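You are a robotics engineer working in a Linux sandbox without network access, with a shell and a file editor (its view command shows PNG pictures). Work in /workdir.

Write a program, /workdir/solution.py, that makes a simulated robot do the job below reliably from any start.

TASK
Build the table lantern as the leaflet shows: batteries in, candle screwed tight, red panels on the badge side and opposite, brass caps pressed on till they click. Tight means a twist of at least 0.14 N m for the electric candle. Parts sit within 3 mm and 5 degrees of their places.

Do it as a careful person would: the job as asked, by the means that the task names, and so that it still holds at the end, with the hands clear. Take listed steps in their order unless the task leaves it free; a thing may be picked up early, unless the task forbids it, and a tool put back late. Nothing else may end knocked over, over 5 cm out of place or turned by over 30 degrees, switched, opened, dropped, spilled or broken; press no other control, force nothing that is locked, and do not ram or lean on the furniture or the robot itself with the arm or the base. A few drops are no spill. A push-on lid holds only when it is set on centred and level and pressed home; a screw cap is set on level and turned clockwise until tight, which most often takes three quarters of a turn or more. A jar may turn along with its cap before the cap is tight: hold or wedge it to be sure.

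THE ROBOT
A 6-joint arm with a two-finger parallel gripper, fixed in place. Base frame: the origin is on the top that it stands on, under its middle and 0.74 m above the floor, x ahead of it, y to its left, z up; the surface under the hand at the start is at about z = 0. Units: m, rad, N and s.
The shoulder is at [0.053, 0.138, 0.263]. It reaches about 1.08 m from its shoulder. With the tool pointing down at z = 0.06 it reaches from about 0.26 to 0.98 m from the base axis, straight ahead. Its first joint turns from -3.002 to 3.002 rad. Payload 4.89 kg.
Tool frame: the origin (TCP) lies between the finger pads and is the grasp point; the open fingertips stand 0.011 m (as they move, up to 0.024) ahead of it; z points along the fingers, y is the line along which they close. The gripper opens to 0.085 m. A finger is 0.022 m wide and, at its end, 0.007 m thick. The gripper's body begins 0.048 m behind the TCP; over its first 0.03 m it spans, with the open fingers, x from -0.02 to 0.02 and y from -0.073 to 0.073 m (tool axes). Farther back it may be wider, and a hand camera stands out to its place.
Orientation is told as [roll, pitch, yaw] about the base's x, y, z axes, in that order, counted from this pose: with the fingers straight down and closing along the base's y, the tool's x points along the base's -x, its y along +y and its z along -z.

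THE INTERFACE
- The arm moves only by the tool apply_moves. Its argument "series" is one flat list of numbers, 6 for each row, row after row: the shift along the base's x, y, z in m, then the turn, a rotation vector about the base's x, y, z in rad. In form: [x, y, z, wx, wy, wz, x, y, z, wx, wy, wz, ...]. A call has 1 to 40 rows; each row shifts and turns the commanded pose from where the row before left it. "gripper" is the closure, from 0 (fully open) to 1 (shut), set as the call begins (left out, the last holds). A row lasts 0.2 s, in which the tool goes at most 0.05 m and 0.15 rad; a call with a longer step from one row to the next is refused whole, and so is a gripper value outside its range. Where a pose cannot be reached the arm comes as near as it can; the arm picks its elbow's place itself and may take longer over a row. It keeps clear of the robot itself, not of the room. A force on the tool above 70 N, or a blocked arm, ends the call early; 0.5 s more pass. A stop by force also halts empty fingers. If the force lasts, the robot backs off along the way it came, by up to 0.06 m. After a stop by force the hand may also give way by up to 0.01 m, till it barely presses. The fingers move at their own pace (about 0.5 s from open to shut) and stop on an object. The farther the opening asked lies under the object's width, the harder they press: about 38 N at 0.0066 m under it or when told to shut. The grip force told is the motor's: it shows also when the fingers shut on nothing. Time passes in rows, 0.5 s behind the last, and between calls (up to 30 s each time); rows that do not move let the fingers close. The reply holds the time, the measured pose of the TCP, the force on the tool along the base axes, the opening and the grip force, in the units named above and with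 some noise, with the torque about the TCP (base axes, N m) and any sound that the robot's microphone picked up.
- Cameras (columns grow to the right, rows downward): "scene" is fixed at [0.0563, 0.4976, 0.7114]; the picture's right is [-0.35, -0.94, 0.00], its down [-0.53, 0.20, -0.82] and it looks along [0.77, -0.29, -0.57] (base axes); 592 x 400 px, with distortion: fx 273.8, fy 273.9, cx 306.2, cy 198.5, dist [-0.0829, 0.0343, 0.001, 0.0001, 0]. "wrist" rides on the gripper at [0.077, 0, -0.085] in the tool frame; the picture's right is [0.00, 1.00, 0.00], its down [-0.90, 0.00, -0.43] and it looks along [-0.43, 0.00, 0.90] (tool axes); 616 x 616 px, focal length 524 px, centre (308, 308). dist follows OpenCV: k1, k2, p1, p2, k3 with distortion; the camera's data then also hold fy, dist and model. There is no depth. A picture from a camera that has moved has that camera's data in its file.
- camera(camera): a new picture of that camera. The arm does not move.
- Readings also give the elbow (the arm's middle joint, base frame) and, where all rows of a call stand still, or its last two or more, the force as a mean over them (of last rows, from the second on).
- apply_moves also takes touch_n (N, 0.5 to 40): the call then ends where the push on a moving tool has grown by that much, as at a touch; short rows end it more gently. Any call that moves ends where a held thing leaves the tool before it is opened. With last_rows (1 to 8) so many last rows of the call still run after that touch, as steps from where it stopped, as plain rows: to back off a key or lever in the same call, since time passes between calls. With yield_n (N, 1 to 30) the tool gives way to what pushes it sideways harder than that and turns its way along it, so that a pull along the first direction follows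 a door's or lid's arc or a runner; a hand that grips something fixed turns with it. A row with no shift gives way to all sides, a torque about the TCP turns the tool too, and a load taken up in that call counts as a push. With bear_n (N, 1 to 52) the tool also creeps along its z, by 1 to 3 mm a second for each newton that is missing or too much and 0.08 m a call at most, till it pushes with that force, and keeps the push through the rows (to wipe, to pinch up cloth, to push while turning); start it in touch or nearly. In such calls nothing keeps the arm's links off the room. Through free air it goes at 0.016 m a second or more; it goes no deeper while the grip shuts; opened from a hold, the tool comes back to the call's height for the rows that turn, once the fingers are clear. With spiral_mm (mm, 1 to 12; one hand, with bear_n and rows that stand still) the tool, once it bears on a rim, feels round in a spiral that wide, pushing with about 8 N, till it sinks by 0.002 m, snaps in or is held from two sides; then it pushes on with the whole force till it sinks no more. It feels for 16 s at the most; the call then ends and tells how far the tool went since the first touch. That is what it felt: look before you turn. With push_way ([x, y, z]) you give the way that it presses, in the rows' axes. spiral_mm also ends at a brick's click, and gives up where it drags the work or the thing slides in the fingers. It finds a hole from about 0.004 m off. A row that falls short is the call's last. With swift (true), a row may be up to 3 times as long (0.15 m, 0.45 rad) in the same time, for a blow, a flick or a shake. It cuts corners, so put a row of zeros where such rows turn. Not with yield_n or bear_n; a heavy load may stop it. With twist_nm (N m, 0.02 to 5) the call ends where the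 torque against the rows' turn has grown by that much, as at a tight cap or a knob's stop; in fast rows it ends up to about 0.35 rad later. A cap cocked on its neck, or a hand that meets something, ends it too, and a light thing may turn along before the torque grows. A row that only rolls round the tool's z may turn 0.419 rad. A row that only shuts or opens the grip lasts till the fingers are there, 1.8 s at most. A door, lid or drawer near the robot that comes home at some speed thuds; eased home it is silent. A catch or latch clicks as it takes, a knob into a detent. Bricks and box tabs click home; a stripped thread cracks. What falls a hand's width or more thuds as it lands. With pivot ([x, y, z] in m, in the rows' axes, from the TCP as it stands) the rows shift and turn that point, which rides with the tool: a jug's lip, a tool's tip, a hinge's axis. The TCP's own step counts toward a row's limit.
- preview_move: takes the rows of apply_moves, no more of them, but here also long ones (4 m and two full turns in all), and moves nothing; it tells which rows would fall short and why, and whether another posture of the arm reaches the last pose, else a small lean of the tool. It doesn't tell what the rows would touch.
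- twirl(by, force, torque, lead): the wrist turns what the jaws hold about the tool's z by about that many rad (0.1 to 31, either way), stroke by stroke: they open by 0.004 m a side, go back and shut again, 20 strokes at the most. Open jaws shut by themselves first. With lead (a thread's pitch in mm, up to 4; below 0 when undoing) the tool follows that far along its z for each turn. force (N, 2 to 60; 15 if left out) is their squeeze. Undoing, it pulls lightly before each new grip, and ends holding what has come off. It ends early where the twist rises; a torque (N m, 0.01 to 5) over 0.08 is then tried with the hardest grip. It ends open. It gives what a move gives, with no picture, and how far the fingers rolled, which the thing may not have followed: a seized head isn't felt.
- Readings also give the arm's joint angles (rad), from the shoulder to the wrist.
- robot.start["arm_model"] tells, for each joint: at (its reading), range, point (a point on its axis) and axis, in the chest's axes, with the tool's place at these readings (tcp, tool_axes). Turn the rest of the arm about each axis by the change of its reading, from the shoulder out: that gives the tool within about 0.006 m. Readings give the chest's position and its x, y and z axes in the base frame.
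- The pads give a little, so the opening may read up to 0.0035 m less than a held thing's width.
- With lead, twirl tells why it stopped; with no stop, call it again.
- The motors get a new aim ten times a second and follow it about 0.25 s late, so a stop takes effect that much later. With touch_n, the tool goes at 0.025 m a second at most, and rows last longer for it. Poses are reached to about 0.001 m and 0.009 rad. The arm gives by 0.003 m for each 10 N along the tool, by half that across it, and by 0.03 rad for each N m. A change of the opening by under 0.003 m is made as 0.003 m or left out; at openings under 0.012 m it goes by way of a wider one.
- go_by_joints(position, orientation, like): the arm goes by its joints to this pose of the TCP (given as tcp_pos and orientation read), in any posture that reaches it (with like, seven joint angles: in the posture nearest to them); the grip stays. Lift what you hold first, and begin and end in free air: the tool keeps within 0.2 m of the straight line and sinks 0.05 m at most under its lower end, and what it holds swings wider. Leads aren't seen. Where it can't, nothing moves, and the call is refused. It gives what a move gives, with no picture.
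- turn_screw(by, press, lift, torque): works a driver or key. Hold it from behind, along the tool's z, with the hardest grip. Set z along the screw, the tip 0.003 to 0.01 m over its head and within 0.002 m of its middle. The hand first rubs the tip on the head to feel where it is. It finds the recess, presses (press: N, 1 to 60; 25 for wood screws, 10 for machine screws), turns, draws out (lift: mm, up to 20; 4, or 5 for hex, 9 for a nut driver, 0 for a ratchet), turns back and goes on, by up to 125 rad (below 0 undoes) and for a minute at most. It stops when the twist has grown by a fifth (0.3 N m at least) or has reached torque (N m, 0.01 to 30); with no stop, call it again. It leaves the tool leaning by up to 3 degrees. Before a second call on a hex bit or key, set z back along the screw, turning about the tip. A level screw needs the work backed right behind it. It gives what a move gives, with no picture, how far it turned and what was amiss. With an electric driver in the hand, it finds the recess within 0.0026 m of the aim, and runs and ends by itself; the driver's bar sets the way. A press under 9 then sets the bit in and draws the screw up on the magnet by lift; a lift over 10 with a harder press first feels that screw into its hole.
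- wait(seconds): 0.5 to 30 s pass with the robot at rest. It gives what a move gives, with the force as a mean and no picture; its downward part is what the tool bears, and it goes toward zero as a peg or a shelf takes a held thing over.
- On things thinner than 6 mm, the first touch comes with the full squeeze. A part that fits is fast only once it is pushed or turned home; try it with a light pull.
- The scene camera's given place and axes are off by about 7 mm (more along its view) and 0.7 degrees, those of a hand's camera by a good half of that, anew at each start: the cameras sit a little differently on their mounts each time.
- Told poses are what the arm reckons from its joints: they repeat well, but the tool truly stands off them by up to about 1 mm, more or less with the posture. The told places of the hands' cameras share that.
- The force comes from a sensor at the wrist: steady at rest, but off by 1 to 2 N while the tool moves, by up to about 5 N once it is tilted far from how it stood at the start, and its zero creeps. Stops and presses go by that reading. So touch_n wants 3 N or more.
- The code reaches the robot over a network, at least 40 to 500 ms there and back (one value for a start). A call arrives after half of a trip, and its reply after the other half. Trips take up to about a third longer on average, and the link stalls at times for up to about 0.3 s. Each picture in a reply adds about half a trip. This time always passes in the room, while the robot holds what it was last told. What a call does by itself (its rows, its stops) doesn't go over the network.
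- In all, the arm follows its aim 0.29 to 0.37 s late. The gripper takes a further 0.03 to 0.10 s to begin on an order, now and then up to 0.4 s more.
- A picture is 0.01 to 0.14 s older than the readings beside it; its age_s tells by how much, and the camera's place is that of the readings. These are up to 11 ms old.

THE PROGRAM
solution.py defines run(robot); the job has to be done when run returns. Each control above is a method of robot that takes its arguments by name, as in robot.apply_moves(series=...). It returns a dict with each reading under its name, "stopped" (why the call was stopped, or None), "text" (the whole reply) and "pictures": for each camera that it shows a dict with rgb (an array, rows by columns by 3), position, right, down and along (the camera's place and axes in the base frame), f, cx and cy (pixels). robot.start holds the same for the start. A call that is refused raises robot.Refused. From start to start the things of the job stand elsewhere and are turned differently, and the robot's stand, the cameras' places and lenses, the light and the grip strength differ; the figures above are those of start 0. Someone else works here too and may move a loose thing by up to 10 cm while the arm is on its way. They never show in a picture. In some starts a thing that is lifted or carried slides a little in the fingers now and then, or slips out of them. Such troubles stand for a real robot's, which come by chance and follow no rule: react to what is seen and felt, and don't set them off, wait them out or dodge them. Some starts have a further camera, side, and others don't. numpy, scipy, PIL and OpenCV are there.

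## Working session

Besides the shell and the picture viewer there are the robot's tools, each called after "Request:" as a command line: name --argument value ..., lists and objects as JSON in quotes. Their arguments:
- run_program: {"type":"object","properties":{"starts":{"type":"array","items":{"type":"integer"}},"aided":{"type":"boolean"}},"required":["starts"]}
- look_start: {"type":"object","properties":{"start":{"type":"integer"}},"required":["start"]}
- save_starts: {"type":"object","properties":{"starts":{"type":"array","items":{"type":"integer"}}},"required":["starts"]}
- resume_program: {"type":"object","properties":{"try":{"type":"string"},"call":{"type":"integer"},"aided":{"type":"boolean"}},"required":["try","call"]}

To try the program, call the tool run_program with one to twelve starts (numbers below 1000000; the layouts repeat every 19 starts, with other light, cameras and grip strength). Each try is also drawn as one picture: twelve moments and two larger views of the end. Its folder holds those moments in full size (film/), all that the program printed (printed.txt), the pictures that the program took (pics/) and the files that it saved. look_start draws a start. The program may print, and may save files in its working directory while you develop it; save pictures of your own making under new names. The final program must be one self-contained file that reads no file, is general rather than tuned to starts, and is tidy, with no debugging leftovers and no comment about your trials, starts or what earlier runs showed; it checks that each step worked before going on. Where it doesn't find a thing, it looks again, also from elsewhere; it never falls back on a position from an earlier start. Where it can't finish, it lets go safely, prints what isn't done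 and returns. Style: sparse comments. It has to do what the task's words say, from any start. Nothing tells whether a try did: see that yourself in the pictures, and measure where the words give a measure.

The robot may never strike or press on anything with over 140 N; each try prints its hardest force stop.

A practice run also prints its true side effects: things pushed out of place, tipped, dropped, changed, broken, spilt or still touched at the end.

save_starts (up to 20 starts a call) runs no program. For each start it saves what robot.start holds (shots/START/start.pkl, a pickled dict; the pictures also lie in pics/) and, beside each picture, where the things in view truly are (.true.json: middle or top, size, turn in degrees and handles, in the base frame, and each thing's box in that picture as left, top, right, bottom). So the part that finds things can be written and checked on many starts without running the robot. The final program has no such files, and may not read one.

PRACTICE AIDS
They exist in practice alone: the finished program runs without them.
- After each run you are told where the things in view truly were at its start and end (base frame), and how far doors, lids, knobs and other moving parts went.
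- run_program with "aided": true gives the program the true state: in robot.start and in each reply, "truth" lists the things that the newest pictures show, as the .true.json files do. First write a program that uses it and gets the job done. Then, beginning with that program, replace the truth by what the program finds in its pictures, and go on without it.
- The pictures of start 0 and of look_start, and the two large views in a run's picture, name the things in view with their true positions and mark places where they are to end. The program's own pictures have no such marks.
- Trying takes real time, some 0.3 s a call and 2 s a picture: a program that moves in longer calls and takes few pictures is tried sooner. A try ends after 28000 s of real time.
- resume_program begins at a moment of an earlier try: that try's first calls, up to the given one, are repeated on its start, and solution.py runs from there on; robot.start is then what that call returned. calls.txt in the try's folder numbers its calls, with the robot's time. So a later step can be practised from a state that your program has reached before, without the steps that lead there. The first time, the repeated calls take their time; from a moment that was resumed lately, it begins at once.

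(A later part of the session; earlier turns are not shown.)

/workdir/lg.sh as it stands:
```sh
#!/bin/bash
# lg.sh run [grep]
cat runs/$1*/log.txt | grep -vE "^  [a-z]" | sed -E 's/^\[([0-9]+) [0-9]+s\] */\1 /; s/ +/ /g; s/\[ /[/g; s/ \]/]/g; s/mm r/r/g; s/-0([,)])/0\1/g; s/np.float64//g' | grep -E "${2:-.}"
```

```bash
cd /workdir && ./lg.sh 022 | tail -50 && wc -l src/*.py
```

```text
246 enter d(0.3,-0.2,137.5)r(-1,4,3) [0. -0.2 0.3]
247 home d(0.3,-0.5,-0.4)r(-3,0,3) [-0.5 -0.4 0.4]
249 TAKE panel (630.1,-552.5,24.1) yaw -179.9 tilt 2.8 0.0489 [-0.95 0.89 1.06 1.91 1.54 2.19]
252 confirm d(0.1,0.1,-0.1)r(2,0,-1) 0.791 120
254 gripped 0.0049 d(-0.1,-0.3,-0.4)r(-3,1,-1) [-0.4 -0.1 -0.1] 28.5
255 PUT 7 [-0.62 0.55 1.59 2.14 1.57 2.68]
258 hold d(-0.3,0.0,0.1)r(0,-2,1) 0.805 118 | slid d(-0.3,0.0,0.2)r(0,-2,1) 0.804 118
258 lantern d(0.1,-0.5,0.2)r(0,0,0) 0.736 709
259 enter d(0.1,-0.0,138.8)r(0,1,4) [-0.4 -0.7 -0.1]
260 home d(-0.2,-0.1,-0.3)r(0,1,4) [-0.7 0.1 0.7]
262 TAKE panel (629.9,-498.1,24.2) yaw 179.9 tilt 2.9 0.0506 [-0.88 0.76 1.33 2.13 1.6 2.26]
265 confirm d(0.0,0.8,-0.1)r(9,1,2) 0.783 121
267 gripped 0.0049 d(-0.6,-0.1,-0.8)r(0,-3,0) [-0.9 -0.8 0.1] 28.2
268 SETBACK the panel slipped out of the fingers
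272 search panel []
272 slot 0.0267 147
272 slot 0.134 124
272 slot 0.142 155
272 slot 0.254 138
274 search panel []
274 slot 0.173 224
274 slot 0.144 242
274 slot 0.196 284
274 slot 0.349 213
276 search panel []
276 slot 0.123 330
276 slot 0.12 389
276 slot 0.24 390
276 slot 0.301 282
297 search panel []
297 slot 0.122 411
297 slot 0.11 447
297 slot 0.215 456
297 slot 0.33 372
297 SETBACK a panel is not to be found
318 search panel [('(697.0,-31.1,22.6) yaw 7.4 tilt 90.0', 0.95), ('(695.7,-21.5,22.6) yaw 7.5 tilt 90.0', 0.54), ('(746.1,44.1,22.6) yaw -82.5 tilt 90.0', 0.53), ('(275.4,277.9,22.6) yaw -89.8 tilt 90.0', 0.2)]
318 slot 0.0227 73
318 slot 0.0735 62
318 slot 0.156 137
318 slot 0.384 234
318 SETBACK a panel is not to be found
339 search panel [('(695.9,-21.0,22.6) yaw 7.3 tilt 90.0', 0.5), ('(740.2,42.5,22.6) yaw -81.6 tilt 90.0', 0.28), ('(275.9,165.2,22.6) yaw 90.1 tilt 90.0', 0.23), ('(275.8,277.1,22.6) yaw -89.9 tilt 90.0', 0.23)]
339 slot 0 0
339 slot 0.14 29
339 slot 0.131 96
339 slot 0.58 143
339 TAKE panel (631.7,-497.5,24.1) yaw 179.9 tilt 2.9 0.0501 [-0.88 0.76 1.32 2.12 1.6 2.26]
342 confirm d(0.7,0.3,-0.0)r(0,0,3) 0.441 120
342 SETBACK the panel is not where it was
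342 END 833 85.7
  210 src/a_geom.py
  135 src/b_parts.py
  263 src/c_vision.py
  210 src/d_scene.py
  246 src/e_arm.py
   74 src/f_worker.py
  229 src/g_grips.py
   54 src/h_seats.py
  185 src/i_finder.py
  272 src/j_handler.py
  130 src/k_job.py
 2008 total
```

```bash
cd /workdir && cat src/a_geom.py src/b_parts.py src/c_vision.py
```

```text
"""Builds the table lantern, finding every part with the wrist camera."""
import collections
import functools
import itertools

import cv2
import numpy as np
from scipy import fft
from scipy.spatial.distance import cdist
from scipy.spatial.transform import Rotation

PI = np.pi
MM = 1e-3
EX, EY, EZ = np.eye(3)
DOWN = np.diag([-1.0, 1.0, -1.0])


# ---------------------------------------------------------------- poses

def rot(vector):
    return cv2.Rodrigues(np.asarray(vector, float))[0]


def rotvec(matrix):
    return Rotation.from_matrix(matrix).as_rotvec()


def pose(position=(0, 0, 0), axes=None):
    T = np.eye(4)
    T[:3, 3] = position
    if axes is not None:
        T[:3, :3] = axes
    return T


def turned(axis, angle):
    return pose(axes=rot(axis * angle))


def level(x, y, z, yaw=0.0):
    return pose((x, y, z), rot(EZ * yaw))


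def shifted(T, by):
    return pose(T[:3, 3] + by, T[:3, :3])


def inverse(T):
    return pose(-T[:3, :3].T @ T[:3, 3], T[:3, :3].T)


def carry(T, points):
    return np.asarray(points) @ T[:3, :3].T + T[:3, 3]


def unit(v):
    return v / np.maximum(np.linalg.norm(v, axis=-1, keepdims=True), 1e-12)


def heading(v):
    return np.arctan2(v[1], v[0])


def wrap(angle, period=2 * PI):
    return (angle + period / 2) % period - period / 2


def apart(A, B):
    """Distance and angle between two poses."""
    cosine = (np.sum(A[:3, :3] * B[:3, :3]) - 1) / 2
    return np.linalg.norm(A[:3, 3] - B[:3, 3]), np.arccos(np.clip(cosine, -1, 1))


def between(A, B, steps):
    turn = rotvec(B[:3, :3] @ A[:3, :3].T)
    return [pose(A[:3, 3] + (B[:3, 3] - A[:3, 3]) * t, rot(turn * t) @ A[:3, :3])
            for t in np.arange(1, steps + 1) / steps]


# ---------------------------------------------------------------- shapes

class Shape:
    """Visible edges and solid bodies of a thing. Built in mm, kept in m."""

    def __init__(self, spacing=4.0, berth=0.0, least=2):
        self.spacing, self.least = spacing, least
        self.berth = berth * MM
        self.edges = np.zeros((0, 4, 3))
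        self.rings = np.zeros((0, 3))
        self.boxes = []
        self.drums = []

    def _add(self, points, tangents, face, other):
        rows = np.stack(np.broadcast_arrays(points * MM, tangents, face, other), axis=1)
        self.edges = np.concatenate([self.edges, rows])

    def _marks(self, length, least):
        n = max(least, int(length / self.spacing + 0.37))
        return (np.arange(n) + 0.75) / (n + 0.5)

    def line(self, a, b, face, other=None):
        a, b = np.array(a, float), np.array(b, float)
        t = self._marks(np.linalg.norm(b - a), self.least)[:, None]
        self._add(a + (b - a) * t, unit(b - a), face, face if other is None else other)
        return self

    def patch(self, centre, u, v):
        """A rectangle with half sides u and v, seen from the side of u x v."""
        c, u, v = (np.array(a, float) for a in (centre, u, v))
        corners = [c - u - v, c + u - v, c + u + v, c - u + v]
        for k in range(4):
            self.line(corners[k - 1], corners[k], unit(np.cross(u, v)))
        return self

    def circle(self, centre, radius, face=1, rim=False):
        n = max(14, int(2 * PI * radius / self.spacing))
        a = np.arange(n) * 2 * PI / n
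        out = np.c_[np.cos(a), np.sin(a), 0 * a]
        self._add(centre + radius * out, np.cross(EZ, out), EZ * face, out if rim else EZ * face)
        return self

    def solid(self, low, high):
        self.boxes.append((np.array(low) * MM, np.array(high) * MM))
        return self

    def block(self, low, high, foot=True):
        ends = np.array([low, high], float)
        for k, s, t in itertools.product(range(3), (0, 1), (0, 1)):
            i, j = (k + 1) % 3, (k + 2) % 3
            a, b = ends.copy()
            a[i] = b[i] = ends[s, i]
            a[j] = b[j] = ends[t, j]
            if foot or b[2] > low[2]:
                self.line(a, b, np.eye(3)[i] * (2 * s - 1), np.eye(3)[j] * (2 * t - 1))
        return self.solid(low, high)

    def lathe(self, profile):
        """The outline of a body turned about z, from (z, radius) pairs."""
        for (z0, r0), (z1, r1) in zip(profile, profile[1:]):
            t = self._marks(np.hypot(z1 - z0, r1 - r0), 1)
            rows = np.c_[(z0 + (z1 - z0) * t) * MM, (r0 + (r1 - r0) * t) * MM, 0 * t + (r1 - r0) / (z1 - z0)]
            self.rings = np.concatenate([self.rings, rows])
        return self

    def drum(self, z0, z1, radius):
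        self.drums.append((z0 * MM, z1 * MM, radius * MM))
        return self

    def outline(self, eye):
        """Edge points, their tangents and whether they face the eye."""
        points, tangents = self.edges[:, 0], self.edges[:, 1]
        sight = unit(eye - points)
        a, b = (np.sum(sight * self.edges[:, k], axis=1) for k in (2, 3))
        parts = [(points, tangents, np.maximum(a, b) > 0.06)]
        z, r, slope = self.rings.T
        cosine = (r + slope * (eye[2] - z)) / max(np.hypot(eye[0], eye[1]), 1e-6)
        for side in (-1, 1):
            angle = heading(eye) + side * np.arccos(np.clip(cosine, -1, 1))
            rim = np.c_[r * np.cos(angle), r * np.sin(angle), z]
            normal = np.c_[np.cos(angle), np.sin(angle), -slope]
            parts.append((rim, unit(np.cross(eye - rim, normal)), np.abs(cosine) < 0.98))
        return [np.concatenate(p) for p in zip(*parts)]

    def hides(self, eye, points, grow):
        """Which points lie behind the bodies, each grown by that much."""
        ray = points - eye
        ray = np.where(np.abs(ray) < 1e-9, 1e-9, ray)
        hidden = np.zeros(len(points), bool)
        for low, high in self.boxes:
            a, b = (low - grow - eye) / ray, (high + grow - eye) / ray
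            enter, leave = np.minimum(a, b).max(1), np.maximum(a, b).min(1)
            hidden |= (enter < leave) & (enter < 1) & (leave > 0)
        for z0, z1, radius in self.drums:
            a, b = (z0 - grow - eye[2]) / ray[:, 2], (z1 + grow - eye[2]) / ray[:, 2]
            square = np.sum(ray[:, :2] ** 2, axis=1)
            middle = -(ray[:, :2] @ eye[:2]) / square
            half = np.sqrt(np.maximum(middle ** 2 - (eye[:2] @ eye[:2] - (radius + grow) ** 2) / square, 0))
            enter = np.maximum(np.minimum(a, b), middle - half)
            leave = np.minimum(np.maximum(a, b), middle + half)
            hidden |= (enter < leave) & (enter < 1) & (leave > 0)
        return hidden

    def distance(self, points):
        """Signed distance of points from the bodies."""
        gaps = [np.maximum(low - points, points - high) for low, high in self.boxes]
        for z0, z1, radius in self.drums:
            gaps.append(np.c_[np.hypot(points[:, 0], points[:, 1]) - radius,
                              np.maximum(z0 - points[:, 2], points[:, 2] - z1)])
        each = [np.linalg.norm(np.maximum(g, 0), axis=1) + np.minimum(g.max(1), 0) for g in gaps]
        return np.min(each, axis=0) - self.berth

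    def bounds(self):
        ends = [e for box in self.boxes for e in box]
        ends += [e for z0, z1, r in self.drums for e in ((-r, -r, z0), (r, r, z1))]
        return np.min(ends, axis=0), np.max(ends, axis=0)

    def radius(self):
        return np.linalg.norm(self.bounds[1] - self.bounds[0]) / 2

    def cloud(self):
        """Points spread over the bodies."""
        points = []
        for low, high in self.boxes:
            points += itertools.product(*[np.linspace(a, b, 2 + int((b - a) / 0.018)) for a, b in zip(low, high)])
        for z0, z1, r in self.drums:
            points += [(r * np.cos(a), r * np.sin(a), z) for a in np.arange(8) * PI / 4 for z in np.linspace(z0, z1, 3)]
        return np.array(points)


CORNERS = ((-1, -1), (1, -1), (1, 1), (-1, 1))


def base_shape():
    s = Shape(3.5).patch((0, 0, 35), 75 * EX, 75 * EY).solid((-75, -75, 0), (75, 75, 35))
    s.solid((-78, -78, 0), (78, 78, 10)).circle((0, 0, 55), 19.65).drum(35, 55, 19.5)
    for a, b in CORNERS:
        s.patch((58 * a, 58 * b, 35), 6.05 * EX, 6.05 * EY)
    for a in (-1, 1):
        s.patch((8.35 * a, 0, 55), 7.27 * EX, 7.27 * EY)
    return s


def frame_shape():
    s = Shape().block((-47.3, -6.3, 39), (47.3, 6.3, 50.4)).patch((0, 0, 12), 73 * EX, 73 * EY)
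    s.solid((-47, -6, 0), (47, 6, 12))
    for a in (-1, 1):
        s.patch((0, 26.5 * a, 12), 47 * EX, 20.5 * EY).solid((42 * a - 5, -6, 12), (42 * a + 5, 6, 40))
        s.solid((60 * a - 13, -73, 0), (60 * a + 13, 73, 12)).solid((-73, 60 * a - 13, 0), (73, 60 * a + 13, 12))
    for a, b in CORNERS:
        s.circle((58 * a, 58 * b, 12), 4.5)
    return s


def post_shape():
    """The grooves open toward +x and +y."""
    s = Shape(2.5).lathe([(171, 3.9), (191.8, 3.9), (194, 1.9)]).circle((0, 0, 194), 1.9)
    s.drum(171, 191.8, 3.9).drum(171, 194, 1.9).block((-5.8, -5.8, 0), (5.8, 5.8, 21))
    g = 2.75
    section = [(-9, -9), (9, -9), (9, -g), (4, -g), (4, g), (9, g), (9, 9), (g, 9), (g, 4), (-g, 4), (-g, 9), (-9, 9)]
    for k, corner in enumerate(section):
        s.line((*section[k - 1], 171), (*corner, 171), EZ)
    s.spacing = 7
    for a, b in CORNERS:
        s.line((9 * a, 9 * b, 21), (9 * a, 9 * b, 171), a * EX, b * EY)
    for a in (-g, g):
        s.line((9, a, 21), (9, a, 171), EX).line((a, 9, 21), (a, 9, 171), EY)
    return s.solid((-9, -9, 21), (9, 9, 171))


def candle_shape():
    s = Shape(3).lathe([(0, 24), (68.5, 24)]).lathe([(70, 3), (78, 5.6), (94.5, 0.7)])
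    s.circle((0, 0, 0), 24, -1, True).circle((0, 0, 0), 20, -1).circle((0, 0, 70), 23, 1, True)
    return s.drum(0, 68.5, 24).drum(0, 70, 22.5).drum(70, 86, 3).drum(70, 95, 0.6)


def cap_shape():
    dome = [(12.2 + 8.9 * np.sin(a), 8.9 * np.cos(a)) for a in np.linspace(0, 1.55, 12)]
    s = Shape(1.5).lathe([(0, 8.9)] + dome).circle((0, 0, 0), 8.9, -1, True).circle((0, 0, 0), 4, -1)
    return s.circle((0, 0, 12), 8.9, 0, True).drum(0, 13, 8.9).drum(0, 18, 6.5).drum(0, 20.7, 2.5)


def battery_shape():
    s = Shape(1.6).lathe([(0, 6.95), (48.6, 6.85)]).circle((0, 0, 0), 6.9, -1, True).circle((0, 0, 34.8), 6.85, 0, True)
    s.circle((0, 0, 48.9), 6.55, 1, True).circle((0, 0, 50.1), 2.4, 1, True)
    return s.drum(0, 48.9, 6.85).drum(0, 50.3, 2.5)


def leaflet_shape():
    """The sheet leans back from its lower edge on the x axis toward +y."""
    low, high = np.array([0, 0, 5]), np.array([0, 149, 264])
    s = Shape(8, berth=4).patch((low + high) / 2, 210 * EX, (high - low) / 2)
    s.line(high - 210 * EX, high + 210 * EX, EZ)
    for t in np.arange(1, 11) / 10:
        s.solid((-209, 149 * t + 1, 0), (209, 175 if t < 0.15 else 153, 4 + 259 * t))
    return s


def slab(length, width, height, spacing=4.0, foot=True):
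    return Shape(spacing, least=9 if foot else 2).block((-length / 2, -width / 2, 0), (length / 2, width / 2, height), foot)


SHAPES = {
    "base": base_shape(), "frame": frame_shape(), "post": post_shape(), "candle": candle_shape(),
    "cap": cap_shape(), "battery": battery_shape(), "leaflet": leaflet_shape(),
    "panel": slab(107, 5, 112), "strip": slab(107, 5, 37, 3),
    "post rack": slab(210, 40, 26, 5, False), "panel rack": slab(210, 128, 18, 5, False),
    "strip rack": slab(210, 128, 14, 5, False), "holder": slab(80, 32, 16, 4, False),
}


class Assembly(Shape):
    """Shapes at their seats, as one."""

    def __init__(self, members):
        super().__init__()
        self.members = [(shape, seat, inverse(seat)) for shape, seat in members]
        self.bounds = members[0][0].bounds

    def outline(self, eye):
        parts = []
        for shape, seat, back in self.members:
            points, tangents, facing = shape.outline(carry(back, eye))
            parts.append((carry(seat, points), tangents @ seat[:3, :3].T, facing))
        return [np.concatenate(p) for p in zip(*parts)]

    def hides(self, eye, points, grow):
        return np.any([shape.hides(carry(back, eye), carry(back, points), grow) for shape, _, back in self.members], 0)


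class Thing:
    def __init__(self, kind, place):
        self.kind, self.shape, self.pose = kind, SHAPES[kind], place
        self.seat = None
        self.red = self.secured = False

    @property
    def racked(self):
        return self.kind in ("post", "panel", "strip") and self.upright

    @property
    def centre(self):
        return carry(self.pose, np.mean(self.shape.bounds, axis=0))

    @property
    def upright(self):
        return self.pose[2, 2] > 0.9


def fingertip(width):
    """How far the fingertips stand ahead of the TCP at this opening."""
    return np.sqrt(0.057 ** 2 - (width / 2 - 0.0061) ** 2) - 0.0327


@functools.cache
def hand_shape(width):
    """What the fingers hide from the camera at an opening given in mm."""
    s, tip = Shape(), fingertip(width * MM) / MM
    for side in (-1, 1):
        for x, inner, outer, back, front in ((11, 1, 7, 38, 0), (12, 3, 14, 45, 7), (19, 1, 32, 90, 40)):
            y = sorted((side * (width / 2 + inner), side * (width / 2 + outer)))
            s.solid((-x, y[0], tip - back), (x, y[1], tip - front))
    return s


# ---------------------------------------------------------------- vision

class Lens:
    """How the wrist camera truly sits, relative to its told place, and its colour cast."""

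    def __init__(self):
        self.error = np.eye(4)
        self.cast = np.zeros(3, np.float32)


def told_pose(picture):
    u, _, v = np.linalg.svd(np.c_[picture["right"], picture["down"], picture["along"]])
    return pose(picture["position"], u @ v)


def gradients(image):
    return [cv2.Sobel(image, cv2.CV_32F, *order, scale=1 / 8) for order in ((1, 0), (0, 1))]


def edge_field(image, blur, floor):
    """Edge directions as doubled angles, with a length near 1 on any clear edge."""
    gx, gy = gradients(cv2.GaussianBlur(np.log(image + np.float32(15)), (0, 0), blur))
    xx, yy, xy = (gx * gx).sum(2), (gy * gy).sum(2), (gx * gy).sum(2)
    return np.dstack([xx - yy, 2 * xy]) / (xx + yy + floor ** 2)[..., None]


def sample(image, pixels):
    grid = np.asarray(pixels, np.float32)
    flat = grid.reshape(grid.shape[0], -1, 2)
    found = cv2.remap(image, flat, None, cv2.INTER_LINEAR, borderMode=cv2.BORDER_REPLICATE)
    return found.reshape(grid.shape[:-1] + image.shape[2:])


class View:
    def __init__(self, picture, lens, tool, width):
        self.rgb = np.ascontiguousarray(picture["rgb"], np.uint8)
        self.told, self.lens, self.tool = told_pose(picture), lens, tool
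        self.hand = hand_shape(round(width / MM))
        self.focal = picture["f"]
        self.middle = np.array([picture["cx"], picture["cy"]]) - 0.5
        self.size = np.array(self.rgb.shape[1::-1])

    @property
    def pose(self):
        return self.told @ self.lens.error

    def smooth(self):
        return cv2.GaussianBlur(self.rgb.astype(np.float32), (0, 0), 0.7)

    def slopes(self):
        return gradients(self.smooth)

    def field(self):
        return edge_field(self.rgb, 1.5, 0.04)

    def logs(self):
        return np.log(cv2.GaussianBlur(self.smooth, (0, 0), 0.8) + 6)

    @property
    def tints(self):
        """Log colours with the table's own colour taken out."""
        return self.logs - self.lens.cast

    def project(self, points):
        local = carry(inverse(self.pose), points)
        return local[..., :2] / np.maximum(local[..., 2:], 1e-3) * self.focal + self.middle

    def hit(self, pixel, z):
        T = self.pose
        ray = T[:3, :3] @ np.r_[(pixel - self.middle) / self.focal, 1]
        return T[:3, 3] + ray * (z - T[2, 3]) / min(ray[2], -1e-3)

    def sees(self, points, things=()):
        eye, pixels = self.pose[:3, 3], self.project(points)
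        seen = np.all((pixels > 3) & (pixels < self.size - 4), axis=1)
        if seen.any():
            back, rest = inverse(self.tool), points[seen]
            seen[seen] = ~self.hand.hides(carry(back, eye), carry(back, rest), 0.0012) & ~covered(eye, rest, things)
        return seen


def covered(eye, points, things):
    hidden = np.zeros(len(points), bool)
    middle = points.mean(0)
    sight, spread = middle - eye, np.linalg.norm(points - middle, axis=1).max()
    for thing in things:
        off = thing.centre - eye
        if np.linalg.norm(off - sight * np.clip(off @ sight / (sight @ sight), 0, 1)) < spread + thing.shape.radius:
            back = inverse(thing.pose)
            hidden |= thing.shape.hides(carry(back, eye), carry(back, points), 0.001)
    return hidden


def visible_edges(shape, T, view, things):
    """Edge points in the room, their pixels and their normals in the picture."""
    eye = carry(inverse(T), view.pose[:3, 3])
    points, tangents, facing = shape.outline(eye)
    keep = facing & ~shape.hides(eye, points, -0.0003)
    points, tangents = carry(T, points[keep]), tangents[keep] @ T[:3, :3].T
    keep = view.sees(points, things)
    points, tangents = points[keep], tangents[keep]
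    pixels = view.project(points)
    along = unit(view.project(points + 1e-4 * tangents) - pixels)
    return points, pixels, along[:, ::-1] * (1, -1)


def likeness(shape, T, views, things, shifts):
    """A quick, tolerant measure of how well the pictures show the shape at each shift."""
    total, count = np.zeros(len(shifts)), 10
    for view in views:
        points, _, n = visible_edges(shape, T, view, things)
        if len(points):
            field = sample(view.field, view.project(points + shifts[:, None]))
            total += np.sum(field * np.c_[n[:, 0] ** 2 - n[:, 1] ** 2, 2 * n[:, 0] * n[:, 1]], axis=(1, 2))
            count += len(points)
    return total / count


def likeliest(shape, poses, views, things, span=0.0, step=0.002, axes=(EX, EY)):
    """The poses, each shifted to suit the pictures, the best first."""
    marks = np.arange(-round(span / step), round(span / step) + 1) * step
    shifts = np.array(list(itertools.product(marks, repeat=len(axes)))) @ np.array(axes)
    scores = [likeness(shape, T, views, things, shifts) for T in poses]
    return [shifted(poses[k], shifts[scores[k].argmax()]) for k in np.argsort([-s.max() for s in scores])]


def tint_at(points, views, things):
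    """The tints of all these points, from every view that shows them."""
    return np.concatenate([sample(v.tints, v.project(points))[v.sees(points, things)] for v in views])


def nearby_edges(view, pixels, normals, reach):
    """Offsets and weights of the picture's edges along each normal."""
    steps = np.arange(-reach - 1, reach + 2)
    line = pixels[:, None] + normals[:, None] * steps[:, None]
    gx, gy = (sample(g, line) for g in view.slopes)
    nx, ny = normals[:, 0, None, None], normals[:, 1, None, None]
    across, along = np.linalg.norm(gx * nx + gy * ny, axis=2), np.linalg.norm(gx * ny - gy * nx, axis=2)
    a, b, c = across[:, :-2], across[:, 1:-1], across[:, 2:]
    contrast = b / (sample(view.smooth, line)[:, 1:-1].mean(2) + 30)
    peak = (b >= a) & (b > c) & (b > 1.6 * along[:, 1:-1]) & (contrast > 0.025)
    offsets = steps[1:-1] + np.where(peak, 0.5 * (a - c) / np.minimum(a - 2 * b + c, -1e-6), 0)
    return offsets, peak * contrast ** 2 / (contrast ** 2 + 0.06 ** 2)


class Fit:
    def __init__(self, place, score, count):
        self.pose, self.score, self.count = place, score, count


def fit(shape, T, views, spread, things=(), pivot=None, reach=0.004, lens=None):
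    """Moves the shape until its edges lie on the pictures' edges.

    spread is the expected error along and about the axes of the pivot pose.
    With a lens, the camera's mounting error is solved for as well.
    """
    if pivot is None:
        pivot = pose(carry(T, np.mean(shape.bounds, axis=0)))
    spread = np.r_[spread, [0.005] * 3 + [0.01] * 3] if lens else np.array(spread, float)
    moved = np.zeros(len(spread))
    for share in (1, 0.6, 0.35, 0.2, 0, 0):
        rows, offsets, weights, scales = [], [], [], []
        for view in views:
            points, pixels, normals = visible_edges(shape, T, view, things)
            if not len(points):
                continue
            C = view.pose
            local = carry(inverse(C), points)
            pull = np.c_[normals, -np.sum(normals * local[:, :2], axis=1) / local[:, 2]] * view.focal / local[:, 2:]
            pull = pull @ C[:3, :3].T
            frames = [(pivot, 1), (C, -1)] if lens else [(pivot, 1)]
            rows.append(np.hstack([s * np.c_[pull @ F[:3, :3], np.cross(points - F[:3, 3], pull) @ F[:3, :3]]
                                   for F, s in frames]) * spread)
            span = int(np.clip(share * reach * view.focal / np.median(local[:, 2]), 2, 30))
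            for found, store in zip(nearby_edges(view, pixels, normals, span), (offsets, weights)):
                store.append(np.pad(found, ((0, 0), (0, 61 - found.shape[1]))))
            scales.append(np.full(len(points), span))
        if sum(map(len, rows)) < 8:
            return Fit(T, 0.0, 0)
        J, offsets, weights, scales = map(np.concatenate, (rows, offsets, weights, scales))
        best = np.argsort(-weights, axis=1)[:, :5]
        offsets, weights = (np.take_along_axis(a, best, 1) for a in (offsets, weights))
        step, index = np.zeros(len(spread)), np.arange(len(J))
        for narrowing in (0.7, 0.6, 0.5, 0.4, 0.35, 0.35):
            width = scales * narrowing
            belief = weights * np.exp(-0.5 * ((offsets - (J @ step)[:, None]) / width[:, None]) ** 2)
            chosen = belief.argmax(1)
            w = belief[index, chosen] / (1 + width)
            step = np.linalg.solve((J.T * w) @ J + np.eye(len(step)), (J.T * w) @ offsets[index, chosen] - moved)
        moved += step
        step = step * spread
        after = pivot @ pose(step[:3], rot(step[3:6]))
        T, pivot = after @ inverse(pivot) @ T, after
        if lens:
            lens.error = lens.error @ pose(step[6:9], rot(step[9:]))
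    return Fit(T, float(np.mean(np.max(weights * np.exp(-0.5 * (offsets / 1.1) ** 2), axis=1))), len(J))


ON_TABLE = (0.01, 0.01, 0, 0, 0, 0.2)


class Plan:
    """The edges of several views, laid onto level planes."""
    CELL = 0.002

    def __init__(self, views, low, high):
        self.views, self.low = views, np.array(low)
        self.size = [fft.next_fast_len(int(n), True) for n in (np.array(high) - low)[::-1] / self.CELL]
        self.layers = {}

    def layer(self, z):
        key = round(z / MM)
        if key not in self.layers:
            total, count = 0, 0.5
            for view in self.views:
                C = inverse(view.pose)
                K = np.array([[view.focal, 0, view.middle[0]], [0, view.focal, view.middle[1]], [0, 0, 1]])
                H = K @ np.c_[C[:3, :2] * self.CELL, carry(C, (*self.low, z))]
                flat = cv2.warpPerspective(view.smooth, H, self.size[::-1], borderMode=cv2.BORDER_REPLICATE,
                                           flags=cv2.INTER_LINEAR | cv2.WARP_INVERSE_MAP)
                y, x = np.mgrid[2:self.size[0]:4, 2:self.size[1]:4]
                spots = np.c_[self.low + np.c_[x.ravel(), y.ravel()] * self.CELL, np.full(x.size, z)]
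                seen = cv2.erode(view.sees(spots).reshape(x.shape).astype(np.float32), None)
                seen = cv2.resize(seen, self.size[::-1])[..., None]
                total, count = total + seen * edge_field(flat, 0.9, 0.06), count + seen
            self.layers[key] = fft.rfft2(total / count, axes=(0, 1))
        return self.layers[key]

    def matches(self, shape, rest, turn, count):
        """The likeliest places of a shape that rests in this way, turned by up to that much."""
        eye = carry(inverse(rest), 9 * EZ)
        points, tangents, facing = shape.outline(eye)
        facing &= ~shape.hides(eye, points, -0.0003)
        points, tangents = carry(rest, points), tangents @ rest[:3, :3].T
        keep = facing & (np.abs(tangents[:, 2]) < 0.1)
        points, angles = points[keep], np.arctan2(tangents[keep, 1], tangents[keep, 0]) + PI / 2
        heights = np.round(points[:, 2], 3)
        levels = [z for z in np.unique(heights) if np.mean(heights == z) > 0.12]
        best, best_yaw = np.full(self.size, -9.0), np.zeros(self.size)
        for yaw in np.arange(0, turn, max(0.005 / shape.radius, 0.035)):
            cells = np.round(points @ rot(EZ * yaw).T / self.CELL).astype(int)
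            votes = np.c_[np.cos(2 * (angles + yaw)), np.sin(2 * (angles + yaw))]
            spectrum = 0
            for z in levels:
                pattern, at = np.zeros((*self.size, 2), np.float32), heights == z
                np.add.at(pattern, (-cells[at, 1] % self.size[0], -cells[at, 0] % self.size[1]), votes[at])
                product = fft.rfft2(pattern, axes=(0, 1)) * self.layer(z)
                spectrum = spectrum + product[..., 0] + product[..., 1]
            score = fft.irfft2(spectrum, self.size) / len(points)
            best_yaw[score > best] = yaw
            best = np.maximum(best, score)
        found = []
        for _ in range(count):
            y, x = np.unravel_index(best.argmax(), best.shape)
            found.append(level(*(self.low + np.array([x, y]) * self.CELL), 0, best_yaw[y, x]) @ rest)
            cv2.circle(best, (int(x), int(y)), int(0.25 * shape.radius / self.CELL), -9.0, -1)
        return found
```

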